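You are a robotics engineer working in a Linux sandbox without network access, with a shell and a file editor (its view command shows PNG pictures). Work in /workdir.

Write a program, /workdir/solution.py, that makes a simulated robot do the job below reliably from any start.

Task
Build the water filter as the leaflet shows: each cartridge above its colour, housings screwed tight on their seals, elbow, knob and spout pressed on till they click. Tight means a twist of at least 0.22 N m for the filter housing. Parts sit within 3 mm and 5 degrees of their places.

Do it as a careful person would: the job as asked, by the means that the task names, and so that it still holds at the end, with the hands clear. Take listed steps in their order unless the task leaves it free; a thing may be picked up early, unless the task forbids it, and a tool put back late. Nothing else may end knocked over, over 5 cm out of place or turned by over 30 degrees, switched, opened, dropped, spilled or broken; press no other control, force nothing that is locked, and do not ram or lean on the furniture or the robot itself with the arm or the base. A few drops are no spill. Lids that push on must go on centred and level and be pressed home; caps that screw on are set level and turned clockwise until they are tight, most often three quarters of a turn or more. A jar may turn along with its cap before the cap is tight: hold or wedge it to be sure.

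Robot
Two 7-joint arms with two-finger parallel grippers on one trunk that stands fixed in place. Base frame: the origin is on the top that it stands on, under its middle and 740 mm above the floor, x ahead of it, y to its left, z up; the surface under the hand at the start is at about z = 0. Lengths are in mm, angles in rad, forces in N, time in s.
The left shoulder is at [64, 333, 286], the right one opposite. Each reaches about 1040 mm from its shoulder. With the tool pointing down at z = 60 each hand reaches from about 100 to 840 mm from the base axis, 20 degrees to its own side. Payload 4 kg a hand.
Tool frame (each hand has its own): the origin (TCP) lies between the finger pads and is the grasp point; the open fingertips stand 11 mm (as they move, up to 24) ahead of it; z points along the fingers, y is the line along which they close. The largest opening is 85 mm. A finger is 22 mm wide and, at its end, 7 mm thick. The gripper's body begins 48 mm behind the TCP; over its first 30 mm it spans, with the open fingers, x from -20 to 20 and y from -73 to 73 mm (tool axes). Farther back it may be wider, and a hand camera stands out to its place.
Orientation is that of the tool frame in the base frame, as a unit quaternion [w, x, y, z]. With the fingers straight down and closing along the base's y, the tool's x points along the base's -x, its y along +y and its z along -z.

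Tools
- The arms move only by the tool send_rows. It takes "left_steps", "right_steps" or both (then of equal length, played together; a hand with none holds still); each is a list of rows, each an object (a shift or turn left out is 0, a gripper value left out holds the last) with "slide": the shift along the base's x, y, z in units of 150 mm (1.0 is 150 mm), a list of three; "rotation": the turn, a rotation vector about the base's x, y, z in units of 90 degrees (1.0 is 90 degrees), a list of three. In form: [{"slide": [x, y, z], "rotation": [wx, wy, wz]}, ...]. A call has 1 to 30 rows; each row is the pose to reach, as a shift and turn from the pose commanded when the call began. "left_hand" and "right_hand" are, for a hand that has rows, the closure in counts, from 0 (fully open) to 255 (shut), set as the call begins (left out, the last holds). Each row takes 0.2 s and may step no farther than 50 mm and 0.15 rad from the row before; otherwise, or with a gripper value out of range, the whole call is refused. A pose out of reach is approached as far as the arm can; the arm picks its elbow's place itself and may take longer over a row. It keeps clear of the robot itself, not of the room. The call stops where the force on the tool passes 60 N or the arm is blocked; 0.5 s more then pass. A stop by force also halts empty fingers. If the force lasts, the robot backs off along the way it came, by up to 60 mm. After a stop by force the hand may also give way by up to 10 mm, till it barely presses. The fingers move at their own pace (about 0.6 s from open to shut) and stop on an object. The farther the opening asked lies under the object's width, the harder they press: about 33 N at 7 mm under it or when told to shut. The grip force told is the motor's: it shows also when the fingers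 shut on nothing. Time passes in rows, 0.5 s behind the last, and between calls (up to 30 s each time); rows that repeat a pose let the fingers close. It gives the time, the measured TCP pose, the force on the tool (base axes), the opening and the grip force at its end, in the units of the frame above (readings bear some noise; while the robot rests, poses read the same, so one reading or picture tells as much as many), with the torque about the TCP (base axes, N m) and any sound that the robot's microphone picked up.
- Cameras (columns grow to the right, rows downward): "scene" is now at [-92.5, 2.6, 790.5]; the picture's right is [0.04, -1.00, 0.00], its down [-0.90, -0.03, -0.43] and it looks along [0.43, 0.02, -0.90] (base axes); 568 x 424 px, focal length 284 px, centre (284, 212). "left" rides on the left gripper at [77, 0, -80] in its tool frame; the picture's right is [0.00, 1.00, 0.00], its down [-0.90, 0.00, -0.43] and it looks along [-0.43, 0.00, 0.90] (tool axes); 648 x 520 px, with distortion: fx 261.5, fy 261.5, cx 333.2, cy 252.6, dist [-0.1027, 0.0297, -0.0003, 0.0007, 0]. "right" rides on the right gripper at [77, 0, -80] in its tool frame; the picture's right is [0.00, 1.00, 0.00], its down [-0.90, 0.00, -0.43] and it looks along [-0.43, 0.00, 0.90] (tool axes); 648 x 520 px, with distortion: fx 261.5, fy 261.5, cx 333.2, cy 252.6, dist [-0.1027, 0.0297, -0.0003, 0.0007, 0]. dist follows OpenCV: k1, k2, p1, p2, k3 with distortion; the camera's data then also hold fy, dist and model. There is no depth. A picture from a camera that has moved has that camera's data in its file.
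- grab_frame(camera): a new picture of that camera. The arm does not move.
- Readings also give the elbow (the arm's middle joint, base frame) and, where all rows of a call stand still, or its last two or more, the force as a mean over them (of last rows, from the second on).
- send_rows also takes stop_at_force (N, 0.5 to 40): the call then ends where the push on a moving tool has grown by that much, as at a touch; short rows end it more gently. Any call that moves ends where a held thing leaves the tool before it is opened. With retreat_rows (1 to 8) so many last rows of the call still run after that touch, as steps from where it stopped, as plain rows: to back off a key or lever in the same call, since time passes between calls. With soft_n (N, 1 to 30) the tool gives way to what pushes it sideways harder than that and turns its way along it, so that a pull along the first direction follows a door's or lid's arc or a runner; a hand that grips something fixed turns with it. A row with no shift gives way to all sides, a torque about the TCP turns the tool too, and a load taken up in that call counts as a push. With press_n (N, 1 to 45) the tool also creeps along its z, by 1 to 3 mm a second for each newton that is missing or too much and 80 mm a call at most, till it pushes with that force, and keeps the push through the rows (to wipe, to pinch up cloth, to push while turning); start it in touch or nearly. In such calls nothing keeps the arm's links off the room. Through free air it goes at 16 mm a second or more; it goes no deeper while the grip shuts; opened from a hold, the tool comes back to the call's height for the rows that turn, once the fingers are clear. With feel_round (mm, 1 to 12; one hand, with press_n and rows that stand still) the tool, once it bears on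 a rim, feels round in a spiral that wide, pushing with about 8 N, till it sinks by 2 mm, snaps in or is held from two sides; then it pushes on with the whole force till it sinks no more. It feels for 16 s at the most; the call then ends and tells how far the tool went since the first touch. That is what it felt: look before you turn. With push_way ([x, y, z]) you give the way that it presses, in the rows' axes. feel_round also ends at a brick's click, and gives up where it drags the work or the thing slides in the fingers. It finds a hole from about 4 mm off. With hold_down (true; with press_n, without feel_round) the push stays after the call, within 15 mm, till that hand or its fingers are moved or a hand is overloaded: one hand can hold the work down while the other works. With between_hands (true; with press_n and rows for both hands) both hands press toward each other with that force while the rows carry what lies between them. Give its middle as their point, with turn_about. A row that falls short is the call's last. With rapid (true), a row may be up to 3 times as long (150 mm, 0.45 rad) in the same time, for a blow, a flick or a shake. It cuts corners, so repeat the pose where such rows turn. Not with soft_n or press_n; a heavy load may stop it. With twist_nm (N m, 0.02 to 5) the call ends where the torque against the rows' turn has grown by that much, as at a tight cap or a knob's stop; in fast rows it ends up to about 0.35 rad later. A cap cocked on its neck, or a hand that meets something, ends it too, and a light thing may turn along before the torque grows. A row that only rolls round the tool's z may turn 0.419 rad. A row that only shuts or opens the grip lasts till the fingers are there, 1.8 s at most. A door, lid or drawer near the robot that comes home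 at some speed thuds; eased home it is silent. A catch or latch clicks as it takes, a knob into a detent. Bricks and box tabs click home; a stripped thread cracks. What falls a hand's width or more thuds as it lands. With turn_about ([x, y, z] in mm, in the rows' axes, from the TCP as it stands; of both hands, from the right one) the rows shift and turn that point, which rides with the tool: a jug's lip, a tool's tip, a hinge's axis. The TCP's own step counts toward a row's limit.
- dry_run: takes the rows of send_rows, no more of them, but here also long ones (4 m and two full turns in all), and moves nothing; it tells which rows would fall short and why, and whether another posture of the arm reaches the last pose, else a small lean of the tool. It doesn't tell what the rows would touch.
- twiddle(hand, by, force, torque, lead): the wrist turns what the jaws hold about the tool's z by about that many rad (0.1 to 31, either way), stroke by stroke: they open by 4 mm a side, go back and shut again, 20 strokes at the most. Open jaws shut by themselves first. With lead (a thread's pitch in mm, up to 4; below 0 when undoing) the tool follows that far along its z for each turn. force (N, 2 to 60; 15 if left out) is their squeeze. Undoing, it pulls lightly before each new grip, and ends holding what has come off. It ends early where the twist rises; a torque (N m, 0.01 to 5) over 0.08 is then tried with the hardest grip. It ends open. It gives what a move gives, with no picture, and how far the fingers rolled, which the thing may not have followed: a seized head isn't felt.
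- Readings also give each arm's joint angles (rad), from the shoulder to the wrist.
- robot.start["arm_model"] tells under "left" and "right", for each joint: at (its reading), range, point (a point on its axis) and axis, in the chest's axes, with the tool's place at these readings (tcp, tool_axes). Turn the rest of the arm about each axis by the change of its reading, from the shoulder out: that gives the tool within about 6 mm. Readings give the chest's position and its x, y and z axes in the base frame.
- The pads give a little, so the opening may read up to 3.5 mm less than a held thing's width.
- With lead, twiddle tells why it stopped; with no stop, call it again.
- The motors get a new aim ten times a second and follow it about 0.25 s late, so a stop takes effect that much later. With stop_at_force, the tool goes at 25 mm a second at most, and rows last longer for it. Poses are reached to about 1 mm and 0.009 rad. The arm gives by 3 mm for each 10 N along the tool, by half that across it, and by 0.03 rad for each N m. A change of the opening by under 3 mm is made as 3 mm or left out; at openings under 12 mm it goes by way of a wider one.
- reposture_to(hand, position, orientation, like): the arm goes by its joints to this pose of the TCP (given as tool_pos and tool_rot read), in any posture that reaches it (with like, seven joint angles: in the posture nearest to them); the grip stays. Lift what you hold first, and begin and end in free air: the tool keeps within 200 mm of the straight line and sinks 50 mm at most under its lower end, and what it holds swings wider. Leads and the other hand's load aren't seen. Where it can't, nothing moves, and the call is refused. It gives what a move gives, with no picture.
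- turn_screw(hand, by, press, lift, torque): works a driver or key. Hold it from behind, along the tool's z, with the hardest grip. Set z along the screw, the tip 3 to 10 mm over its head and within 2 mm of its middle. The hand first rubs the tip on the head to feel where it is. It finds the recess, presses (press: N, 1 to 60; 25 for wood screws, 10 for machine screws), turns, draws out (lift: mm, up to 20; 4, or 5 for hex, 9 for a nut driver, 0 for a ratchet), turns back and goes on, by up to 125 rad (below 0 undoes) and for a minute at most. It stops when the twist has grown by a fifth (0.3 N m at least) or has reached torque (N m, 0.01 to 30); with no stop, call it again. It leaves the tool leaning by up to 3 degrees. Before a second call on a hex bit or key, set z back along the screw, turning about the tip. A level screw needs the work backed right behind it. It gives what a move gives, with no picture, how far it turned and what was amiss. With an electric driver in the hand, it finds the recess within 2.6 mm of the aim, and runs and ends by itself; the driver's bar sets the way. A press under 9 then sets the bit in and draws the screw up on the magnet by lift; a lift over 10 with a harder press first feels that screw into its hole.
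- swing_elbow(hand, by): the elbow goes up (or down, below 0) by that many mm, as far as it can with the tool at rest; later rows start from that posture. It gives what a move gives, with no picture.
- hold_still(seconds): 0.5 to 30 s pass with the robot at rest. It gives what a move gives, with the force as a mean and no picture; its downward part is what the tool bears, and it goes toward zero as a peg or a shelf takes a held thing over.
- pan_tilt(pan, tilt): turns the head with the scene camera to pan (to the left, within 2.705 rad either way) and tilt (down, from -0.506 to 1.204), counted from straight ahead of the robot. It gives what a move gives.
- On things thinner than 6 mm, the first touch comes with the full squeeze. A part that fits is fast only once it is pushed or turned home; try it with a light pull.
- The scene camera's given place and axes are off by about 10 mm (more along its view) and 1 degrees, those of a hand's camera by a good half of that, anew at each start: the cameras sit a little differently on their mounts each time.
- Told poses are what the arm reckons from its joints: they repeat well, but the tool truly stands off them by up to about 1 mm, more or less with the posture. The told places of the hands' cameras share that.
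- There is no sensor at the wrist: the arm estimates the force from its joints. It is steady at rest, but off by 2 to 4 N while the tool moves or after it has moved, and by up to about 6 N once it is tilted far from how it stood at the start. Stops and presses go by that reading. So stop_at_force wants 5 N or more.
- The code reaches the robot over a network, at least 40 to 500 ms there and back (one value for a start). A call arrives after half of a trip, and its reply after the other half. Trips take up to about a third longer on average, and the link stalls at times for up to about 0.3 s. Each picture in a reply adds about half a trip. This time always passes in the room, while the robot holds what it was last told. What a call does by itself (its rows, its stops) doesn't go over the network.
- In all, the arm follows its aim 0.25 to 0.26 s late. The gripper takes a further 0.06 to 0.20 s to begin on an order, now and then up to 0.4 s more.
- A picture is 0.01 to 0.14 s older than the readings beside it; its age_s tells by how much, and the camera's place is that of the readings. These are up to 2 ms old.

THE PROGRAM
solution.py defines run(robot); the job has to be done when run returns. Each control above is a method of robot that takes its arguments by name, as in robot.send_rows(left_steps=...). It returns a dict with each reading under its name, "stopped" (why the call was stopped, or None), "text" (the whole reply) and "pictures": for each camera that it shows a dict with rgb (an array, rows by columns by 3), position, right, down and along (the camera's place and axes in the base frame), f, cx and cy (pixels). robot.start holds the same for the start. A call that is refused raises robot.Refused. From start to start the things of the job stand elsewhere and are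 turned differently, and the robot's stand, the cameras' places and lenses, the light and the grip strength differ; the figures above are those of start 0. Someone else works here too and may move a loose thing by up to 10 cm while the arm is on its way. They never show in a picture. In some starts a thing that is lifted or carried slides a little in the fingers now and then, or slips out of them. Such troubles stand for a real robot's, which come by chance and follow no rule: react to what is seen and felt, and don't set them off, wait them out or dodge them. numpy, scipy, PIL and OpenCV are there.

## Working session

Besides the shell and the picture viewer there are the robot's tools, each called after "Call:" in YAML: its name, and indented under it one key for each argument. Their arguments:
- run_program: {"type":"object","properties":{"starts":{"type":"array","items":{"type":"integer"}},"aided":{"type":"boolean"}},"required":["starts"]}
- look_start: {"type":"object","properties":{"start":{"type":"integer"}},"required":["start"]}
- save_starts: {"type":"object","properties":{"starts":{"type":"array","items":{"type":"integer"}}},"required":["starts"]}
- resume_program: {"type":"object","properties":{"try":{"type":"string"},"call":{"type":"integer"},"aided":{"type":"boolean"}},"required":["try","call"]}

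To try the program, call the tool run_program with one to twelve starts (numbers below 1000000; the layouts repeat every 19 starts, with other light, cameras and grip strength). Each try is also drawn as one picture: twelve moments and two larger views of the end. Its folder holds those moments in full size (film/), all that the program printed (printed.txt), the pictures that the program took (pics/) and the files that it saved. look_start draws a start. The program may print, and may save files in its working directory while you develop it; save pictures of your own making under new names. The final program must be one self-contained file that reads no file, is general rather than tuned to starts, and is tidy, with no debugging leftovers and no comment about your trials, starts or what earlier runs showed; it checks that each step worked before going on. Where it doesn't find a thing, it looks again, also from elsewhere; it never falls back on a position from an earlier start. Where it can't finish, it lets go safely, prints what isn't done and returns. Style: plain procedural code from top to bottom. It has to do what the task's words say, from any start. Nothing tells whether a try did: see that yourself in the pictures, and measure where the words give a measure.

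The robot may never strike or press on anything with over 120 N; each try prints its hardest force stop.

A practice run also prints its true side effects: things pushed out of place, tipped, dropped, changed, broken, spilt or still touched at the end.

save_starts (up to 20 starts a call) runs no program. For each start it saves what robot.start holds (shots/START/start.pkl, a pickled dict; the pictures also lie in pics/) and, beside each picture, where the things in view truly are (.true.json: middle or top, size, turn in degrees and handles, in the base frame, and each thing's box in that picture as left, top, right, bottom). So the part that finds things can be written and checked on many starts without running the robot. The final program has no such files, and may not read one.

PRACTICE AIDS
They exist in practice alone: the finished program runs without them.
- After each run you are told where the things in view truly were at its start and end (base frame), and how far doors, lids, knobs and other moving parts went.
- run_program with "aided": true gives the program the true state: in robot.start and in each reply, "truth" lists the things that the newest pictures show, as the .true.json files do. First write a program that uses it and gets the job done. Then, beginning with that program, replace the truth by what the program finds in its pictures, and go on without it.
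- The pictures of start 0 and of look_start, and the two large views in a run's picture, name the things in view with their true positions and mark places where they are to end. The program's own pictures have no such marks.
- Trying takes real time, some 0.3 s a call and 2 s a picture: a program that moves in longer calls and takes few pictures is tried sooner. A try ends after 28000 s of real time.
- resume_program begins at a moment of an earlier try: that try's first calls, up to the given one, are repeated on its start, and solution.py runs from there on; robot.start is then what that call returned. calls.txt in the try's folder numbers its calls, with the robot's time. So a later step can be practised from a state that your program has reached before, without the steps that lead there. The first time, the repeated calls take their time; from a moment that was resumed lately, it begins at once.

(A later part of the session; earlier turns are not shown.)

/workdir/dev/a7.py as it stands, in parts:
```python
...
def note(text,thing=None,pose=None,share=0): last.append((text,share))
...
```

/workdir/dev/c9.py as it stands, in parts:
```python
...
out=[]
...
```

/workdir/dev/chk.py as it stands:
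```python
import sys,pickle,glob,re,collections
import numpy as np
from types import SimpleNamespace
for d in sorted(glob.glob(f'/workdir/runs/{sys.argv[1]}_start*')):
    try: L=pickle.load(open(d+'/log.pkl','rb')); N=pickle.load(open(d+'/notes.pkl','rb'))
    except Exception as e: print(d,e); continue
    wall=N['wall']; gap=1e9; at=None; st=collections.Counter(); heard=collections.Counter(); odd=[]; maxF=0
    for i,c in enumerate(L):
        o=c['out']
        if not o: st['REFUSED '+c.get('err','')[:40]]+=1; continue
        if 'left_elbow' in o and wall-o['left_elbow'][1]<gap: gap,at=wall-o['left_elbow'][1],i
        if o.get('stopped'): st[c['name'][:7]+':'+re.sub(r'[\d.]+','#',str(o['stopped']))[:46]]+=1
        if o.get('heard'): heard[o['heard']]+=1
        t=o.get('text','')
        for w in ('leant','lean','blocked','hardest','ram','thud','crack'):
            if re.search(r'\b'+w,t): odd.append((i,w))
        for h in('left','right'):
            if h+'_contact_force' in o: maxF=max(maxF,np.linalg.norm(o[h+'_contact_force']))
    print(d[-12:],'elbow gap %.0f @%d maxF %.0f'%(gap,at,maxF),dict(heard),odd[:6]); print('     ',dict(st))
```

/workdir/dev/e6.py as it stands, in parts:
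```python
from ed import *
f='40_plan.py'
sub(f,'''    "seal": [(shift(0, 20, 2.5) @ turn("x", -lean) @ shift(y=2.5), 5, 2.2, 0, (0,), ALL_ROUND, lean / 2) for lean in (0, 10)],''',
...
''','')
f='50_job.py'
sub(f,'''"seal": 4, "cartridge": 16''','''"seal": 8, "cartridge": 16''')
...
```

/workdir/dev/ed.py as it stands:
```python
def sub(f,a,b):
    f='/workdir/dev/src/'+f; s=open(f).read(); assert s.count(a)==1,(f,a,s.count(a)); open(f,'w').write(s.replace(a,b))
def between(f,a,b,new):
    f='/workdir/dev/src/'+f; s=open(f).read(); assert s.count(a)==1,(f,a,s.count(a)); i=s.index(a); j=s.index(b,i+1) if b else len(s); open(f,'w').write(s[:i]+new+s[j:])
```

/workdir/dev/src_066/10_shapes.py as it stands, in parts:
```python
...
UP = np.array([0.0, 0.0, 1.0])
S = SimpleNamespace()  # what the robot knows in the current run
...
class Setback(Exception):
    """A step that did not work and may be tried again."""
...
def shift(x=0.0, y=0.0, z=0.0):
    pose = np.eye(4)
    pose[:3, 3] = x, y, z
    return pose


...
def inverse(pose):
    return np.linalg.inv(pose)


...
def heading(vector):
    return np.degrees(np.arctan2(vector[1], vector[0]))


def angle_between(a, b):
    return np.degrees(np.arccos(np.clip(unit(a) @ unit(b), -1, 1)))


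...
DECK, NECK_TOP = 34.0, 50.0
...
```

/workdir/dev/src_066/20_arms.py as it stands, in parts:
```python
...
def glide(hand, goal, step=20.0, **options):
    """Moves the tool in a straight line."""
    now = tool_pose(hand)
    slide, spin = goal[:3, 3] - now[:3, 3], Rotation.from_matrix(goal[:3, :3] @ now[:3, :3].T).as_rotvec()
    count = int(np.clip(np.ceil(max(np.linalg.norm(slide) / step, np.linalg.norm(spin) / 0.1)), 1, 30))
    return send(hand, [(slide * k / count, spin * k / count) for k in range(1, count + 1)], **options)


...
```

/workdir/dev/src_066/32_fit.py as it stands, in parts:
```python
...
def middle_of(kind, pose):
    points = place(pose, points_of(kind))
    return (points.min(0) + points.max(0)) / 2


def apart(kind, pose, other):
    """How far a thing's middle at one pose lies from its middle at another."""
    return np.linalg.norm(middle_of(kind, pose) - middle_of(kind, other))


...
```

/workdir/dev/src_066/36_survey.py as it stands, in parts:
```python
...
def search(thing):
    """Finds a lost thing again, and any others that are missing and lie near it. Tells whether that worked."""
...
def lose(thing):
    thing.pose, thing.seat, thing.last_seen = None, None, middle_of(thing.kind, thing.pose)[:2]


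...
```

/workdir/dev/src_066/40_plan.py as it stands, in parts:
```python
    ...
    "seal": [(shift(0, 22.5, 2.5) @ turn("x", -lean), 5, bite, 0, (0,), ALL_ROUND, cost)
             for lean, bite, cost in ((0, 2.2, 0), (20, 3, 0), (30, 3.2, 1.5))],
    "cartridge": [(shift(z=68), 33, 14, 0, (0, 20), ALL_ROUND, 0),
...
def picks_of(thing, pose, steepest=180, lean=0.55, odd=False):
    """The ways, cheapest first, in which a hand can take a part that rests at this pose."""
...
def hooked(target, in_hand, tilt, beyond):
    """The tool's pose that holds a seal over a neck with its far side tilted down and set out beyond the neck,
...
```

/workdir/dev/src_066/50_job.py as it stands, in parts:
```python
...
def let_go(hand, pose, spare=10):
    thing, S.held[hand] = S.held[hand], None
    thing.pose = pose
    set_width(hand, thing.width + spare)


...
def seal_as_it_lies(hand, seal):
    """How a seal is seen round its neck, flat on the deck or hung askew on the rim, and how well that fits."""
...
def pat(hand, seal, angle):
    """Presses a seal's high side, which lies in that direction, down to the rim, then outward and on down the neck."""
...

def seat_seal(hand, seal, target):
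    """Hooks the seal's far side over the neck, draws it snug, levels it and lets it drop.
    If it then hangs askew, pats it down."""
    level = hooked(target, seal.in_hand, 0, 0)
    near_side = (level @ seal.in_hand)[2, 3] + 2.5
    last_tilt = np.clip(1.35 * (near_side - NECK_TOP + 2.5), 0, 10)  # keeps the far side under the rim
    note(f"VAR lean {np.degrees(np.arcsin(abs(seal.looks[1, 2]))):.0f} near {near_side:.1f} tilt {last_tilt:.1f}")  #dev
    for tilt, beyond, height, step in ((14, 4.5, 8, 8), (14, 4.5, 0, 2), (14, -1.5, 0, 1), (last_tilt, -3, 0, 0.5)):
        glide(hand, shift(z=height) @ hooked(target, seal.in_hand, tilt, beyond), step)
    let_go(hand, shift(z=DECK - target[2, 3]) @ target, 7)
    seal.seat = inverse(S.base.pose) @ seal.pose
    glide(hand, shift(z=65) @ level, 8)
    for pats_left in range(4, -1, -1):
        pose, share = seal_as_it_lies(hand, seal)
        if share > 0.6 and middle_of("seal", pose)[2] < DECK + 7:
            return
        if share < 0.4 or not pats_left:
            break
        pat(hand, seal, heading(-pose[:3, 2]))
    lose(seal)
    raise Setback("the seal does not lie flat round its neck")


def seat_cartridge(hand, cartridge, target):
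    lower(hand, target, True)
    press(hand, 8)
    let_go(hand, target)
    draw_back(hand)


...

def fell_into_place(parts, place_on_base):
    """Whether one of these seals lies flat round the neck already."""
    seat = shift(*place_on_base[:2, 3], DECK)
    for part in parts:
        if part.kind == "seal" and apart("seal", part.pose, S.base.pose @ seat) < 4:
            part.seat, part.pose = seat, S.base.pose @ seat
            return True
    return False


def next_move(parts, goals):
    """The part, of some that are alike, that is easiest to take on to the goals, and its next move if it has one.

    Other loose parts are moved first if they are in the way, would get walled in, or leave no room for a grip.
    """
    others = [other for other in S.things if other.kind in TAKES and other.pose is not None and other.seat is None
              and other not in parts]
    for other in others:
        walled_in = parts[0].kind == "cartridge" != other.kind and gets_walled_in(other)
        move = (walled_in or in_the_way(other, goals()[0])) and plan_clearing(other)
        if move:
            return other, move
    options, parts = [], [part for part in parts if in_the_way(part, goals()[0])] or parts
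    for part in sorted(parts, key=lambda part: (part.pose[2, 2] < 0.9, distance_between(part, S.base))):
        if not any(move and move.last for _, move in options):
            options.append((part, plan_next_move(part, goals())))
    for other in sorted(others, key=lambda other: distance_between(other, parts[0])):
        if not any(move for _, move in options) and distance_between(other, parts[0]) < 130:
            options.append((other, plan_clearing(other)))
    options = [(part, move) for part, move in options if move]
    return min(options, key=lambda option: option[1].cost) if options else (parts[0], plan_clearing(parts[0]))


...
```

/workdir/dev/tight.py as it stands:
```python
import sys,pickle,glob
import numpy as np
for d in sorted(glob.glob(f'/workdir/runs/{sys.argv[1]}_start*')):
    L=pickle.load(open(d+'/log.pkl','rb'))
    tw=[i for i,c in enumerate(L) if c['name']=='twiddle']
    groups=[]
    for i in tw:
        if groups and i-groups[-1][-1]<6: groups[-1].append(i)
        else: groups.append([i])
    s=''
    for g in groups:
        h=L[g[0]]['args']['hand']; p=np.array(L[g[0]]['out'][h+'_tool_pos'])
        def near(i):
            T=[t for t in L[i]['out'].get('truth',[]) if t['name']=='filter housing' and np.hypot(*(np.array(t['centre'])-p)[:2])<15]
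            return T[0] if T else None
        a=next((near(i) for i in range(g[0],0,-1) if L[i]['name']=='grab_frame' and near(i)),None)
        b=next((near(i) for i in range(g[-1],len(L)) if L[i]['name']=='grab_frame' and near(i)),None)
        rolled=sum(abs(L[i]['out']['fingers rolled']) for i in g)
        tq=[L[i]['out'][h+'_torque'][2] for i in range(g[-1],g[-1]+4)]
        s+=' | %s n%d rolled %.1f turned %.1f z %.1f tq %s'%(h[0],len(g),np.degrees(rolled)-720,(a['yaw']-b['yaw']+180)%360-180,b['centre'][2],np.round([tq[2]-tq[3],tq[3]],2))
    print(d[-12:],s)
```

```bash
cd /workdir; python dev/chk.py 066 | cut -c1-200; python dev/tight.py 066 | cut -c1-200; awk '$1>=150' runs/066_start146/dbg.txt | grep -v "guess\|confirm" | cut -c1-190 | head -50
```

```text
066_start136 elbow gap 195 @600 maxF 21 {'snap': 3} []
      {'twiddle:the twist at the wrist rose to the torque aske': 3, 'send_ro:stopped in row # (left hand): the force on the': 4, 'send_ro:stopped in row # (left hand): it sank and bear': 1}
066_start137 elbow gap 113 @84 maxF 31 {'snap': 3} []
      {'send_ro:stopped in row # (left hand): the force on the': 2, 'send_ro:stopped in row # (left hand): it sank and bear': 1, 'send_ro:stopped in row # (right hand): the force on th': 3, 'twiddle:t
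066_start138 elbow gap 106 @473 maxF 30 {'snap': 3} []
      {'send_ro:stopped in row # (left hand): the force on the': 3, 'twiddle:the twist at the wrist rose to the torque aske': 3, 'send_ro:stopped in row # (left hand): it sank and bear': 1, 'send_ro:s
066_start139 elbow gap 133 @117 maxF 28 {'snap': 3} []
      {'send_ro:stopped in row # (left hand): the force on the': 3, 'twiddle:the twist at the wrist rose to the torque aske': 3, 'send_ro:stopped in row # (right hand): the force on th': 3, 'send_ro:s
066_start140 elbow gap 94 @878 maxF 41 {'snap': 3} []
      {'send_ro:stopped in row # (left hand): the force on the': 4, 'send_ro:stopped in row # (left hand): it sank and bear': 2, 'twiddle:the twist at the wrist rose to the torque aske': 3, 'send_ro:s
066_start141 elbow gap 109 @79 maxF 28 {'snap': 3} []
      {'send_ro:stopped in row # (left hand): the held thing l': 1, 'send_ro:stopped in row # (right hand): the force on th': 2, 'twiddle:the twist at the wrist rose to the torque aske': 3, 'send_ro:s
066_start142 elbow gap 125 @334 maxF 27 {'snap': 4, 'pop': 1} []
      {'send_ro:stopped in row # (left hand): the force on the': 1, 'twiddle:the twist at the wrist rose to the torque aske': 3, 'send_ro:stopped in row # (right hand): the force on th': 2, 'send_ro:s
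066_start143 elbow gap 127 @884 maxF 22 {'snap': 3} []
      {'send_ro:stopped in row # (left hand): the force on the': 4, 'send_ro:stopped in row # (left hand): it sank and bear': 2, 'twiddle:the twist at the wrist rose to the torque aske': 3, 'send_ro:s
066_start144 elbow gap 125 @119 maxF 25 {'snap': 3} []
      {'send_ro:stopped in row # (right hand): the force on th': 1, 'twiddle:the twist at the wrist rose to the torque aske': 3, 'repostu:stopped (left hand): the held thing left the t': 1}
066_start145 elbow gap 208 @458 maxF 23 {'snap': 3} []
      {'send_ro:stopped in row # (left hand): the force on the': 4, 'send_ro:stopped in row # (left hand): it sank and bear': 2, 'twiddle:the twist at the wrist rose to the torque aske': 3}
066_start146 elbow gap 147 @82 maxF 14 {} []
      {'send_ro:stopped in row # (left hand): the held thing l': 1}
066_start147 elbow gap 116 @591 maxF 29 {'snap': 3} []
      {'send_ro:stopped in row # (left hand): the held thing l': 2, 'send_ro:stopped in row # (left hand): the force on the': 6, 'twiddle:the twist at the wrist rose to the torque aske': 3, 'send_ro:s
066_start136  | l n9 rolled 1.1 turned 10.0 z 85.0 tq [ 0.55 -0.15] | l n9 rolled 2.1 turned 11.0 z 85.0 tq [ 0.67 -0.25] | l n9 rolled 2.1 turned 9.0 z 85.0 tq [ 0.35 -0.06]
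066_start137  | r n9 rolled 2.1 turned 11.0 z 85.0 tq [0.84 0.02] | r n9 rolled 2.1 turned 11.0 z 85.0 tq [ 0.96 -0.09] | r n9 rolled 1.1 turned 13.0 z 85.0 tq [0.6  0.04]
066_start138  | l n9 rolled 2.1 turned 11.0 z 85.0 tq [1.24 0.11] | r n9 rolled 2.1 turned 9.0 z 85.0 tq [ 0.75 -0.02] | r n9 rolled 2.1 turned 13.0 z 85.0 tq [ 0.58 -0.08]
066_start139  | r n9 rolled 1.1 turned 12.0 z 85.0 tq [0.87 0.2 ] | r n9 rolled 2.1 turned 13.0 z 85.0 tq [1.   0.14] | l n9 rolled 1.1 turned 13.0 z 85.0 tq [1.   0.04]
066_start140  | r n9 rolled 1.1 turned 14.0 z 85.0 tq [ 0.93 -0.16] | l n9 rolled 2.1 turned 12.0 z 85.0 tq [ 1.16 -0.17] | r n9 rolled 1.1 turned 13.0 z 85.0 tq [ 0.95 -0.03]
066_start141  | r n9 rolled 1.1 turned 11.0 z 85.0 tq [ 0.76 -0.07] | r n9 rolled 1.1 turned 13.0 z 85.0 tq [1.11 0.05] | l n9 rolled 1.1 turned 17.0 z 85.0 tq [ 1.04 -0.02]
066_start142  | l n9 rolled 2.1 turned 10.0 z 85.0 tq [ 0.28 -0.01] | r n9 rolled 1.1 turned 11.0 z 85.0 tq [0.7  0.04] | r n9 rolled 2.1 turned 10.0 z 85.0 tq [0.89 0.01]
066_start143  | l n9 rolled 2.1 turned 11.0 z 85.0 tq [ 1.21 -0.11] | l n9 rolled 1.1 turned 13.0 z 85.0 tq [ 1.22 -0.16] | r n9 rolled 2.1 turned 12.0 z 85.0 tq [1.12 0.02]
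066_start144  | r n9 rolled 2.1 turned 12.0 z 85.0 tq [ 0.69 -0.06] | r n9 rolled 2.1 turned 12.0 z 85.0 tq [0.86 0.  ] | r n9 rolled 2.1 turned 12.0 z 85.0 tq [1.08 0.  ]
066_start145  | l n9 rolled 2.1 turned 9.0 z 85.0 tq [0.59 0.  ] | l n9 rolled 2.1 turned 12.0 z 85.0 tq [ 1.45 -0.16] | l n9 rolled 1.1 turned 13.0 z 85.0 tq [0.4  0.07]
066_start146 
066_start147  | l n9 rolled 2.1 turned 11.0 z 85.0 tq [ 1.   -0.09] | l n9 rolled 1.1 turned 13.0 z 85.0 tq [ 0.53 -0.13] | r n9 rolled 2.1 turned 11.0 z 85.0 tq [0.95 0.  ]
 159 p159  264.6 bars [-0.32 -1.15 -0.78] [0.12 0.01 0.67] [1. 1. 1.]
 159 p159  264.6 move seal left (0, 0, 180, 0) open 18.0 last True cost 5.3
 172 p168  284.1   send_rows left {'left_hand': 255} p [220.2, 77.7, 40.4] F [-1.0, 0.4, 1.6] w 7.3   
 173 p173  284.1 looks seal 0.00 at 208.3,96.8,17.5 tilt 0.1 yaw 1.9 | err 0.3,-1.2,-1.5 true tilt 2 yaw -90.0
 175 p175  286.3 held prior seal 0.00 at 208.4,96.4,67.4 tilt 0.1 yaw 1.9 | err 0.4,-1.6,-1.6 true tilt 2 yaw -90.0
 175 p175  286.3 held fit seal 0.86 at 208.3,97.3,69.2 tilt 2.7 yaw 1.5 | err 0.3,-0.7,0.2 true tilt 2 yaw -90.0
 180 p180  293.2 held prior seal 0.00 at 316.0,195.5,85.8 tilt 2.7 yaw 120.5 | err -0.0,0.5,-1.2 true tilt 1 yaw 28.0
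 180 p180  293.2 held fit seal 0.87 at 315.4,194.8,87.6 tilt 0.3 yaw 120.1 | err -0.6,-0.2,0.6 true tilt 1 yaw 28.0
 183 p183  296.5 held prior seal 0.00 at 315.1,195.7,67.5 tilt 2.8 yaw 120.4 | err 0.1,0.7,-1.5 true tilt 1 yaw 28.0
 183 p183  296.5 held fit seal 0.88 at 314.5,195.0,69.2 tilt 0.1 yaw 120.1 | err -0.5,0.0,0.2 true tilt 1 yaw 28.0
 185 p183  299.3 VAR lean 0 near 54.2 tilt 9.1
 192 p192  310.5 flat 0.45 seal 0.96 at 315.0,195.3,44.7 tilt 13.2 yaw 28.8 | err 0.0,0.3,-0.3 true tilt 14 yaw 28.0
 199 p199  324.0 flat 0.98 seal 0.99 at 315.7,196.0,37.6 tilt 2.5 yaw -105.4 | err 0.7,-0.0,0.6 true tilt 0 yaw 29.0
 200 p200  324.0 seated seal 0.00 at 315.9,195.5,36.5 tilt 0.0 yaw 119.7 | err 0.9,-0.5,-0.5 true tilt 0 yaw 29.0
 200 p200  324.0 move seal left (1, 0, 180, 0) open 18.0 last True cost 5.3
 210 p208  343.0   send_rows left {'left_hand': 255} p [237.0, 182.4, 39.7] F [-0.3, -0.5, 1.4] w 7.3   
 211 p211  343.0 looks seal 0.00 at 206.9,182.3,19.0 tilt 0.4 yaw 0.6 | err 0.9,0.3,-0.0 true tilt 1 yaw -91.0
 213 p213  345.1 held prior seal 0.00 at 207.1,182.3,68.7 tilt 0.4 yaw 0.6 | err 1.1,0.3,-0.3 true tilt 1 yaw -91.0
 213 p213  345.1 held fit seal 0.98 at 206.8,181.9,69.5 tilt 1.7 yaw 1.1 | err 0.8,-0.1,0.5 true tilt 1 yaw -91.0
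 216 p216  348.9 held prior seal 0.00 at 316.1,110.9,86.8 tilt 1.7 yaw 29.3 | err 1.1,0.9,-0.2 true tilt 0 yaw -62.0
 216 p216  348.9 held fit seal 0.95 at 316.0,110.5,87.7 tilt 0.1 yaw 29.8 | err 1.0,0.5,0.7 true tilt 0 yaw -62.0
 219 p219  352.1 held prior seal 0.00 at 316.5,111.7,67.7 tilt 1.7 yaw 29.3 | err 0.5,0.7,-0.3 true tilt 0 yaw -62.0
 219 p219  352.1 held fit seal 0.95 at 316.3,111.3,68.6 tilt 0.1 yaw 29.8 | err 0.3,0.3,0.6 true tilt 0 yaw -62.0
 221 p219  355.1 VAR lean 20 near 52.4 tilt 6.6
 225 p219  363.1   send_rows left {} p [343.8, 126.7, 73.7] F [-1.4, -1.0, 0.2] w 0.0  stopped in row 13 (left hand): the held thing left the tool; the commanded pose is now the measured one
 225 p219  363.1 SETBACK the seal slipped out of the fingers
 247 p247  390.0 taken 1.53 True seal 0.00 at 315.5,110.0,42.0 tilt 13.7 yaw -130.5 | err 0.5,-1.0,-0.0 true tilt 11 yaw -59.0
 247 p247  390.0 refound seal 1.00 at 315.5,110.0,42.0 tilt 13.7 yaw -130.5 | err 0.5,-1.0,-0.0 true tilt 11 yaw -59.0
 247 p247  390.0 move spout left (0, 75, 180, 285) open 32.0 last False cost 12.1
 256 p254  430.0   send_rows left {'left_hand': 255} p [394.0, -12.2, 32.3] F [-0.9, 0.2, 1.6] w 22.8   
 257 p257  430.0 looks spout 0.00 at 382.1,27.9,9.6 tilt 94.9 yaw 155.3 | err 0.1,-1.1,0.6 true tilt 95 yaw 74.0
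 259 p259  432.8 held 1 prior spout 0.75 at 382.6,28.6,59.6 tilt 94.9 yaw 155.3 | err -0.4,-0.4,0.6 true tilt 95 yaw 74.0
 259 p259  432.8 SLID spout 0.87 at 382.3,28.9,59.4 tilt 95.3 yaw 155.6 | err -0.7,-0.1,0.4 true tilt 95 yaw 74.0
 265 p265  441.9 held 33 prior spout 0.48 at 377.8,345.0,43.8 tilt 94.2 yaw -179.9 | err -0.2,-1.0,-0.2 true tilt 93 yaw 129.0
 265 p265  441.9 SLID spout 0.59 at 377.9,345.3,43.8 tilt 94.5 yaw -180.0 | err -0.1,-0.7,-0.2 true tilt 93 yaw 129.0
 268 p268  449.2 held 33 prior spout 0.62 at 376.8,345.0,17.6 tilt 93.9 yaw -179.5 | err 0.8,-0.0,0.6 true tilt 93 yaw 139.0
 268 p268  449.2 SLID spout 0.78 at 376.8,344.5,17.8 tilt 93.5 yaw -179.5 | err 0.8,-0.5,0.8 true tilt 93 yaw 139.0
 274 p274  460.5 SETBACK no grip found for the seal
 303 p303  507.1 taken 1.59 True seal 0.00 at 315.5,110.1,41.9 tilt 14.5 yaw 147.6 | err 0.5,-0.9,-0.1 true tilt 11 yaw -59.0
 303 p303  507.1 refound seal 1.00 at 315.5,110.1,41.9 tilt 14.5 yaw 147.6 | err 0.5,-0.9,-0.1 true tilt 11 yaw -59.0
 303 p303  507.1 SETBACK no grip found for the seal
 327 p327  567.5 taken 1.58 True seal 0.00 at 315.6,110.0,42.3 tilt 14.7 yaw -21.6 | err 0.6,-1.0,0.3 true tilt 11 yaw -59.0
 327 p327  567.5 refound seal 1.00 at 315.6,110.0,42.3 tilt 14.7 yaw -21.6 | err 0.6,-1.0,0.3 true tilt 11 yaw -59.0
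 327 p327  567.5 SETBACK no grip found for the seal
 352 p352  628.6 taken 1.59 True seal 0.00 at 315.4,110.1,42.1 tilt 14.5 yaw 52.3 | err 0.4,-0.9,0.1 true tilt 11 yaw -59.0
 352 p352  628.6 refound seal 1.00 at 315.4,110.1,42.1 tilt 14.5 yaw 52.3 | err 0.4,-0.9,0.1 true tilt 11 yaw -59.0
 352 p352  628.6 SETBACK no grip found for the seal
 383 p383  701.1 taken 1.59 True seal 0.00 at 315.5,110.5,40.7 tilt 10.6 yaw 40.7 | err 0.5,-0.5,-1.3 true tilt 11 yaw -59.0
 383 p383  701.1 refound seal 1.00 at 315.5,110.5,40.7 tilt 10.6 yaw 40.7 | err 0.5,-0.5,-1.3 true tilt 11 yaw -59.0
 383 p383  701.1 SETBACK no grip found for the seal
```

```bash
cd /workdir; cat > /tmp/s.py <<'E'
import glob,re,numpy as np
n=0
for f in sorted(glob.glob('runs/0[56]*_start*/dbg.txt')):
    cur=None
    for l in open(f):
        if ' VAR ' in l:
            if cur and (len(cur)>2 or 'SET' in cur[-1]): print(f[5:-8],' | '.join(cur))
            cur=[l.split()[0]+' '+l.split('VAR')[1].strip()]; n+=1
        m=re.search(r'flat ([\d.]+) seal ([\d.]+) at [-\d.]+,[-\d.]+,([\d.]+) tilt ([\d.]+)(.*true tilt (\d+))?',l)
        if m and cur: cur.append(f'{float(m[4]):.0f}({m[6]})')
        if 'SETBACK' in l and 'seal' in l and cur and 'SET' not in cur[-1] and int(l.split()[0])-int(cur[0].split()[0])<45 and ('flat' in l or len(cur)==1): cur.append('SET '+l.split('SETBACK')[1].strip()[9:20])
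    if cur and (len(cur)>2 or 'SET' in cur[-1]): print(f[5:-8],' | '.join(cur))
print(n)
E
python /tmp/s.py; grep -n "NECK_TOP\|DECK" dev/src/10_shapes.py; sed -n 118,160p dev/src/10_shapes.py
```

```text
050_start16 349 lean 20 near 52.2 tilt 6.4 | SET slipped out
050_start16 417 lean 20 near 52.4 tilt 6.6 | 16(15) | 0(0)
050_start61 459 lean 0 near 53.8 tilt 8.4 | 12(15) | 0(0)
050_start62 215 lean 0 near 53.5 tilt 8.0 | 8(13) | 0(0)
050_start63 180 lean 0 near 54.1 tilt 8.9 | 14(17) | 0(0)
050_start64 216 lean 0 near 52.3 tilt 6.5 | 9(12) | 0(0)
050_start65 175 lean 0 near 54.7 tilt 9.7 | 14(16) | 4(0)
050_start65 211 lean 0 near 54.4 tilt 9.3 | 12(14) | 0(0)
050_start74 200 lean 20 near 53.1 tilt 7.6 | 9(12) | 5(0)
050_start75 189 lean 0 near 54.1 tilt 8.9 | 14(17) | 3(0)
052_start10 178 lean 0 near 55.4 tilt 10.0 | 18(19) | 0(0)
052_start13 176 lean 0 near 54.3 tilt 9.1 | 20(21) | 4(0)
052_start13 244 lean 0 near 53.4 tilt 7.9 | 6(13) | 0(0)
052_start18 171 lean 0 near 54.4 tilt 9.4 | 13(16) | 3(0)
052_start18 207 lean 0 near 54.4 tilt 9.3 | 15(17) | 0(0)
052_start38 179 lean 0 near 54.0 tilt 8.8 | 18(19) | 4(0)
052_start38 215 lean 0 near 54.1 tilt 9.0 | 12(14) | 0(0)
052_start38 251 lean 0 near 54.3 tilt 9.2 | 12(15) | 3(0)
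052_start6 214 lean 20 near 52.0 tilt 6.0 | SET slipped out
052_start6 291 lean 0 near 54.3 tilt 9.2 | 11(15) | 0(0)
052_start61 177 lean 0 near 53.7 tilt 8.3 | 11(15) | 0(0)
052_start61 221 lean 0 near 53.6 tilt 8.2 | 11(14) | 0(0)
052_start61 258 lean 0 near 53.8 tilt 8.5 | 10(13) | 3(0)
052_start75 189 lean 0 near 54.5 tilt 9.4 | 19(20) | 0(0)
052_start8 179 lean 0 near 54.2 tilt 9.0 | 12(14) | 5(0)
052_start8 215 lean 0 near 53.7 tilt 8.4 | 11(14) | 0(0)
052_start9 178 lean 0 near 54.3 tilt 9.2 | 15(15) | 5(0)
052_start9 214 lean 0 near 53.5 tilt 8.2 | 10(12) | 5(0)
055_start100 207 lean 0 near 54.2 tilt 9.1 | 12(14) | 0(0)
055_start100 246 lean 0 near 55.1 tilt 10.0 | 16(17) | 3(0)
055_start101 184 lean 0 near 54.3 tilt 9.2 | 15(19) | 4(0)
055_start102 181 lean 0 near 53.7 tilt 8.3 | 12(15) | 5(0)
055_start102 246 lean 0 near 54.0 tilt 8.8 | 13(16) | 0(0)
055_start103 180 lean 0 near 54.7 tilt 9.7 | 10(14) | 0(0)
055_start103 254 lean 0 near 53.8 tilt 8.4 | 14(16) | 0(0)
055_start104 187 lean 0 near 53.7 tilt 8.4 | 8(13) | 3(0)
055_start104 224 lean 0 near 53.9 tilt 8.6 | 9(14) | 4(0)
055_start104 262 lean 0 near 55.2 tilt 10.0 | 14(15) | 5(0)
055_start105 237 lean 0 near 54.0 tilt 8.7 | 11(15) | 0(0)
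055_start106 201 lean 20 near 52.9 tilt 7.2 | 23(22) | 0(0)
055_start108 176 lean 0 near 53.5 tilt 8.0 | 12(15) | 0(0)
055_start108 242 lean 0 near 54.4 tilt 9.2 | 15(16) | 4(0)
055_start110 249 lean 0 near 54.4 tilt 9.3 | 12(15) | 4(0)
065_start124 195 lean 0 near 53.9 tilt 8.6 | 13(15) | 4(0)
065_start124 231 lean 0 near 54.5 tilt 9.5 | 13(17) | 0(0)
065_start125 171 lean 0 near 54.9 tilt 10.0 | 10(14) | 0(0)
065_start126 254 lean 20 near 52.3 tilt 6.5 | SET slipped out
065_start126 306 lean 20 near 52.9 tilt 7.3 | 21(24) | 23(23) | 23(23) | 23(24) | 23(23) | SET does not li
065_start126 393 lean 20 near 53.0 tilt 7.4 | 13(14) | 0(0)
065_start126 431 lean 20 near 52.2 tilt 6.3 | SET slipped out
065_start129 237 lean 0 near 54.1 tilt 8.9 | 12(16) | 0(0)
065_start130 148 lean 20 near 51.9 tilt 6.0 | 14(25) | 22(25) | 18(25) | 30(24) | 20(24) | SET does not li
065_start130 346 lean 0 near 54.3 tilt 9.1 | 16(18) | 0(0)
065_start132 170 lean 0 near 54.2 tilt 9.0 | 14(16) | 2(0)
065_start132 238 lean 20 near 52.6 tilt 6.9 | 23(23) | 23(24) | 23(24) | 23(24) | 23(23) | SET does not li
065_start135 238 lean 0 near 53.8 tilt 8.6 | 13(14) | 0(0)
066_start137 183 lean 0 near 54.7 tilt 9.7 | 17(17) | 0(0)
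066_start137 219 lean 20 near 53.4 tilt 7.9 | 11(12) | 2(0)
066_start137 256 lean 0 near 54.1 tilt 9.0 | 13(24) | 20(24) | 23(24) | 33(24) | 23(24) | SET does not li
066_start139 243 lean 0 near 54.2 tilt 9.1 | 11(14) | 0(0)
066_start140 208 lean 0 near 53.7 tilt 8.4 | 14(18) | 0(0)
066_start141 189 lean 0 near 54.4 tilt 9.3 | 7(12) | 0(0)
066_start141 225 lean 0 near 54.2 tilt 9.1 | 9(12) | 0(0)
066_start141 264 lean 20 near 51.4 tilt 5.3 | SET slipped out
066_start142 182 lean 0 near 54.4 tilt 9.3 | 13(18) | 0(0)
066_start142 218 lean 0 near 53.4 tilt 8.0 | 10(13) | 0(0)
066_start143 204 lean 0 near 54.2 tilt 9.1 | 12(15) | 0(0)
066_start143 240 lean 0 near 54.1 tilt 9.0 | 8(13) | 0(0)
066_start144 179 lean 0 near 54.2 tilt 9.1 | 13(13) | 4(0)
066_start144 243 lean 0 near 54.3 tilt 9.2 | 12(15) | 5(0)
066_start146 185 lean 0 near 54.2 tilt 9.1 | 13(14) | 2(0)
066_start146 221 lean 20 near 52.4 tilt 6.6 | SET slipped out
066_start147 137 lean 20 near 52.1 tilt 6.2 | SET slipped out
185
136:DECK, NECK_TOP = 34.0, 50.0
139:SHAPES["base"] = [block((-44.3, -164.3, 3), (44.3, 164.3, DECK), rounded=2.2),
140:                  *[rod((0, y, DECK), (0, y, NECK_TOP), 21.4, 40) for y in NECKS],
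141:                  *[rod((*spot, DECK), (*spot, NECK_TOP), 11.7, 40) for spot in (INLET, OUTLET)],
142:                  rod((*STEM, 37), (*STEM, NECK_TOP), 3.4)]
152:    "base": [rim(*INLET, NECK_TOP, 5.6), rim(*OUTLET, NECK_TOP, 6.5), *[rim(0, y, NECK_TOP, 17.9) for y in NECKS]],
    return links


ROUND = ("seal", "cartridge", "housing", "knob")
HOOK = [(26 - 26 * np.cos(a), 0, 99.5 + 26 * np.sin(a)) for a in np.linspace(0, np.pi, 9)]
LOOP = [(25 * np.cos(a), 25 * np.sin(a), 2.7) for a in np.linspace(0, 2 * np.pi, 21)]
SHAPES = {
    "seal": chain(LOOP, 2.8),
    "cartridge": [turned([(16.5, 0), (16.5, 6)]), turned([(16, 6), (16, 74)]), turned([(16.5, 74), (16.5, 80)])],
    "housing": [turned([(27.2, 0), (27.2, 17.5)]), turned([(24.7, 17.5), (24.7, 80.5), (22.5, 87.8), (18.5, 91.5)])],
    "knob": [turned([(13.1, 0), (13.1, 21.8), (11.5, 23)])],
    "elbow": [turned([(4, 0), (4.7, 1), (4.7, 13.4)], sides=20), turned([(8.6, 13.4), (8.6, 39.5), (6.9, 41.3)]),
              rod((0, 0, 31.8), (25.7, 0, 31.8), 6.5)],
    "spout": [turned([(3.8, 0), (4.5, 1), (4.5, 14)], sides=20), turned([(11.4, 14), (11.4, 41), (5, 45)]),
              *chain([(0, 0, 45), *HOOK, (52, 0, 87.5)], 4.4)],
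}

# The base's frame lies on the table under its middle: x to the back, y towards the inlet.
DECK, NECK_TOP = 34.0, 50.0
NECKS = (85.0, 0.0, -85.0)
INLET, STEM, OUTLET = (0.0, 143.0), (-24.0, -143.0), (24.0, -145.0)
SHAPES["base"] = [block((-44.3, -164.3, 3), (44.3, 164.3, DECK), rounded=2.2),
                  *[rod((0, y, DECK), (0, y, NECK_TOP), 21.4, 40) for y in NECKS],
                  *[rod((*spot, DECK), (*spot, NECK_TOP), 11.7, 40) for spot in (INLET, OUTLET)],
                  rod((*STEM, 37), (*STEM, NECK_TOP), 3.4)]

# The seal board has two rails under each seal, and at each end a socket that a stem can stand in.
STANDS, STAND_TOP, RAIL_TOP, STEM_LENGTH = (150.0, -150.0), 24.0, 16.0, 13.0
SHAPES["board"] = [block((-33.3, -169.4, 0), (33.3, 169.4, 8.5)),
                   *[rod((0, y, 8.5), (0, y, STAND_TOP), 12.8, 40) for y in STANDS],
                   *[block((x - 2.4, y - 30, 8.5), (x + 2.4, y + 30, RAIL_TOP)) for x in (-10.2, 10.2) for y in NECKS]]

# The rims of holes, which show in pictures besides the outlines.
RIMS = {
    "base": [rim(*INLET, NECK_TOP, 5.6), rim(*OUTLET, NECK_TOP, 6.5), *[rim(0, y, NECK_TOP, 17.9) for y in NECKS]],
    "board": [rim(0, y, STAND_TOP, 5.4) for y in STANDS],
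    "cartridge": [rim(0, 0, z, 5) for z in (1.5, 78.5)],
}


@cache
def points_of(kind):
    return np.vstack([piece.points for piece in SHAPES[kind]])
```

```bash
cd /workdir; cat > /tmp/s.py <<'E'
import glob,re,numpy as np
acc=[];hang=[]
for f in sorted(glob.glob('runs/0[56]*_start*/dbg.txt')):
    L=open(f).read().split('\n')
    for i,l in enumerate(L):
        if ' VAR ' in l and 'lean 0' not in l:
            nx=[x for x in L[i+1:i+60] if re.search('flat |SETBACK|taken|left the tool',x)][:3]
            s=''
            for x in nx:
                m=re.search(r'(flat|taken) .*at [-\d.]+,[-\d.]+,([\d.]+) tilt ([\d.]+)(.*true tilt (\d+))?',x)
                if m: s+=f' {m[1]} z{m[2]} {m[3]}({m[5]})'; break
                if 'left the tool' in x: s+=' out@+%d row %s'%(int(x.split()[0])-int(l.split()[0]),re.search(r'row (\d+)',x)[1])
            print(f[5:-8],l.split('VAR')[1],s)
        m=re.search(r'flat ([\d.]+) seal ([\d.]+) at [-\d.]+,[-\d.]+,([\d.]+) tilt ([\d.]+).*true tilt (\d+)',l)
        if m: (acc if int(m[5])<4 else hang).append((float(m[3]),int(m[5])))
print('flat z',sorted(a for a,_ in acc)[-12:]); print('hung z',sorted(hang)[:12])
E
python /tmp/s.py
```

```text
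050_start12  lean 20 near 52.6 tilt 6.8  flat z36.5 0.0(0)
050_start12  lean 20 near 52.4 tilt 6.6  flat z36.5 0.0(0)
050_start12  lean 20 near 52.3 tilt 6.5  flat z36.5 0.0(0)
050_start14  lean 20 near 52.6 tilt 6.9  flat z36.5 0.0(0)
050_start14  lean 20 near 52.9 tilt 7.2  flat z36.5 0.0(0)
050_start14  lean 20 near 52.5 tilt 6.8  flat z36.5 0.0(0)
050_start16  lean 20 near 52.2 tilt 6.4  out@+4 row 9 flat z45.6 16.2(15)
050_start16  lean 20 near 52.4 tilt 6.6  flat z45.6 16.2(15)
050_start16  lean 20 near 53.2 tilt 7.8  flat z36.5 0.0(0)
050_start61  lean 20 near 53.0 tilt 7.5  flat z36.5 0.0(0)
050_start65  lean 20 near 52.6 tilt 6.9  flat z36.5 0.0(0)
050_start74  lean 20 near 52.4 tilt 6.5  flat z36.4 0.0(0)
050_start74  lean 20 near 52.6 tilt 6.9  flat z36.5 0.0(0)
050_start74  lean 20 near 53.1 tilt 7.6  flat z42.5 8.8(12)
050_start75  lean 20 near 52.4 tilt 6.6  flat z36.5 0.0(0)
052_start10  lean 20 near 53.0 tilt 7.4  flat z36.5 0.0(0)
052_start10  lean 20 near 52.6 tilt 6.8  flat z36.5 0.0(0)
052_start12  lean 20 near 52.5 tilt 6.7  flat z36.5 0.0(0)
052_start12  lean 20 near 52.6 tilt 6.8  flat z36.6 0.0(0)
052_start12  lean 20 near 52.3 tilt 6.5  flat z36.5 0.0(0)
052_start13  lean 20 near 52.1 tilt 6.2  flat z36.4 0.0(0)
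052_start16  lean 20 near 53.0 tilt 7.4  flat z36.4 0.0(0)
052_start16  lean 20 near 53.3 tilt 7.9  flat z36.5 0.0(0)
052_start17  lean 20 near 52.1 tilt 6.2  flat z36.4 0.0(0)
052_start17  lean 20 near 52.6 tilt 6.9  flat z36.5 0.0(0)
052_start17  lean 20 near 52.6 tilt 6.9  flat z36.5 0.0(0)
052_start18  lean 20 near 52.5 tilt 6.7  flat z36.5 0.0(0)
052_start6  lean 20 near 52.0 tilt 6.0  out@+1 row 3 taken z47.3 24.3(25)
052_start6  lean 20 near 52.7 tilt 7.0  flat z36.5 0.0(0)
052_start75  lean 20 near 52.5 tilt 6.8  flat z36.5 0.0(0)
052_start8  lean 20 near 52.3 tilt 6.4  flat z36.5 0.0(0)
055_start105  lean 20 near 52.4 tilt 6.6  flat z36.5 0.0(0)
055_start105  lean 20 near 52.7 tilt 7.0  flat z36.5 0.0(0)
055_start106  lean 20 near 52.9 tilt 7.2  flat z46.0 23.0(22)
055_start107  lean 20 near 53.2 tilt 7.8  flat z38.3 6.1(0)
055_start107  lean 20 near 52.7 tilt 7.0  flat z36.4 0.0(0)
055_start107  lean 20 near 52.6 tilt 6.9  flat z36.5 0.0(0)
055_start108  lean 20 near 52.8 tilt 7.1  flat z36.5 0.0(0)
055_start109  lean 20 near 52.7 tilt 7.0  flat z36.4 0.0(0)
055_start109  lean 20 near 52.5 tilt 6.7  flat z36.5 0.0(0)
055_start109  lean 20 near 52.5 tilt 6.8  flat z36.5 0.0(0)
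055_start111  lean 20 near 52.6 tilt 6.9  flat z36.6 0.0(0)
055_start111  lean 20 near 52.5 tilt 6.7  flat z36.5 0.0(0)
055_start111  lean 20 near 53.0 tilt 7.4  flat z36.5 0.0(0)
065_start124  lean 20 near 52.6 tilt 6.9  flat z36.5 0.0(0)
065_start125  lean 20 near 52.5 tilt 6.8  flat z36.5 0.0(0)
065_start126  lean 20 near 52.3 tilt 6.5  out@+4 row 11 taken z37.2 2.3(0)
065_start126  lean 20 near 52.9 tilt 7.3  flat z45.2 21.4(24)
065_start126  lean 20 near 53.0 tilt 7.4  flat z43.4 12.9(14)
065_start126  lean 20 near 52.2 tilt 6.3  out@+3 row 6 taken z37.0 0.9(0)
065_start127  lean 20 near 52.9 tilt 7.3  flat z36.5 0.0(0)
065_start128  lean 20 near 52.2 tilt 6.3  flat z36.5 0.0(0)
065_start128  lean 20 near 52.5 tilt 6.7  flat z36.5 0.0(0)
065_start128  lean 20 near 52.4 tilt 6.6  flat z36.5 0.0(0)
065_start130  lean 20 near 51.9 tilt 6.0  flat z44.4 13.9(25)
065_start130  lean 20 near 53.0 tilt 7.5  flat z36.6 0.0(0)
065_start130  lean 20 near 53.2 tilt 7.8  flat z36.5 0.0(0)
065_start131  lean 20 near 52.4 tilt 6.6  flat z36.4 0.0(0)
065_start131  lean 20 near 52.5 tilt 6.8  flat z36.5 0.0(0)
065_start131  lean 20 near 52.5 tilt 6.7  flat z36.4 0.0(0)
065_start132  lean 20 near 52.6 tilt 6.9  flat z46.9 22.7(23)
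065_start132  lean 20 near 53.2 tilt 7.7  flat z36.5 0.0(0)
066_start136  lean 20 near 52.3 tilt 6.5  flat z36.5 0.0(0)
066_start136  lean 20 near 52.6 tilt 6.9  flat z36.5 0.0(0)
066_start136  lean 20 near 52.8 tilt 7.2  flat z36.5 0.0(0)
066_start137  lean 20 near 53.4 tilt 7.9  flat z44.4 10.9(12)
066_start137  lean 20 near 52.8 tilt 7.1  flat z36.5 0.0(0)
066_start139  lean 20 near 54.0 tilt 8.8  flat z36.5 0.0(0)
066_start141  lean 20 near 51.4 tilt 5.3  out@+2 row 1 taken z48.6 25.1(25)
066_start141  lean 20 near 52.7 tilt 7.1  flat z36.5 0.0(0)
066_start144  lean 20 near 52.6 tilt 6.9  flat z36.5 0.0(0)
066_start145  lean 20 near 52.5 tilt 6.8  flat z36.4 0.0(0)
066_start145  lean 20 near 52.6 tilt 6.9  flat z36.5 0.0(0)
066_start145  lean 20 near 52.6 tilt 6.9  flat z36.4 0.0(0)
066_start146  lean 20 near 52.4 tilt 6.6  out@+4 row 13 taken z42.0 13.7(11)
066_start147  lean 20 near 52.1 tilt 6.2  out@+4 row 12 taken z36.7 0.9(0)
066_start147  lean 20 near 53.2 tilt 7.7  flat z36.5 0.0(0)
066_start147  lean 20 near 52.6 tilt 6.9  flat z36.5 0.0(0)
flat z [37.8, 37.8, 38.1, 38.1, 38.1, 38.2, 38.2, 38.3, 38.3, 38.4, 38.5, 39.6]
hung z [(40.0, 14), (40.7, 11), (40.9, 12), (41.0, 13), (41.1, 12), (41.4, 13), (41.4, 15), (41.4, 16), (41.5, 13), (41.5, 15), (41.6, 15), (41.6, 15)]
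```

```bash
cd /workdir/dev; cat > /tmp/e.py <<'E'
from ed import *
f='50_job.py'
between(f,'def seat_seal(','def seat_cartridge(','''def pat_flat(hand, seal, pose, share):
    """Pats a seal that is seen round its neck at this pose, unless it lies flat, and checks that it then does."""
    for pats_left in (2, 1, 0):
        if share > 0.6 and middle_of("seal", pose)[2] < DECK + 5.3:
            return
        if share > 0.4 and pats_left:
            pat(hand, seal, heading(-pose[:3, 2]))
            pose, share = seal_as_it_lies(hand, seal)
    lose(seal)
    raise Setback("the seal does not lie flat round its neck")


def seat_seal(hand, seal, target):
    """Hooks the seal's far side over the neck, draws it snug, levels it and lets it drop."""
    level = hooked(target, seal.in_hand, 0, 0)
    near_side = (level @ seal.in_hand)[2, 3] + 2.5
    last_tilt = np.clip(1.35 * (near_side - NECK_TOP + 2.5), 0, 10)  # keeps the far side under the rim
    note(f"VAR lean {np.degrees(np.arcsin(abs(seal.looks[1, 2]))):.0f} near {near_side:.1f} tilt {last_tilt:.1f}")  #dev
    for tilt, beyond, height, step in ((14, 4.5, 8, 8), (14, 4.5, 0, 2), (14, -1.5, 0, 1), (last_tilt, -3, 0, 0.5)):
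        glide(hand, shift(z=height) @ hooked(target, seal.in_hand, tilt, beyond), step)
    let_go(hand, shift(z=DECK - target[2, 3]) @ target, 7)
    seal.seat = inverse(S.base.pose) @ seal.pose
    glide(hand, shift(z=65) @ level, 8)
    pat_flat(hand, seal, *seal_as_it_lies(hand, seal))


''')
between(f,'def fell_into_place(','def next_move(','''def fell_into_place(parts, place_on_base):
    """Whether one of these seals has fallen round the neck. It is patted flat, unless it hangs high enough to grip."""
    seat = shift(*place_on_base[:2, 3], DECK)
    for part in parts:
        pose = part.pose
        if part.kind == "seal" and apart("seal", pose, S.base.pose @ seat) < 15:
            if angle_between(pose[:3, 2], UP) < 19 or not picks_of(part, pose):
                part.seat, part.pose = seat, S.base.pose @ seat
                pat_flat(S.hand, part, pose, 1)
                return True
    return False


''')
sub('40_plan.py','(20, 3, 0), (30, 3.2, 1.5)','(20, 3.7, 0), (30, 3.7, 1.5)')
E
PYTHONPATH=. python /tmp/e.py; ./mk.sh; ls worlds | head -30; (python a3.py 0 1 2 3 4 5 6 7 8 9 > /tmp/o1.txt 2>&1 &  python a3.py 10 11 12 13 14 15 16 17 18 > /tmp/o2.txt 2>&1; wait); cat /tmp/o1.txt /tmp/o2.txt | cut -c1-200
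```

```text
0.pkl
1.pkl
10.pkl
11.pkl
12.pkl
13.pkl
14.pkl
15.pkl
16.pkl
17.pkl
18.pkl
2.pkl
3.pkl
4.pkl
5.pkl
6.pkl
7.pkl
8.pkl
9.pkl
Still running in the background as job /tmp/bash_jobs.1000/309f8e619059 (pid 16968).
```

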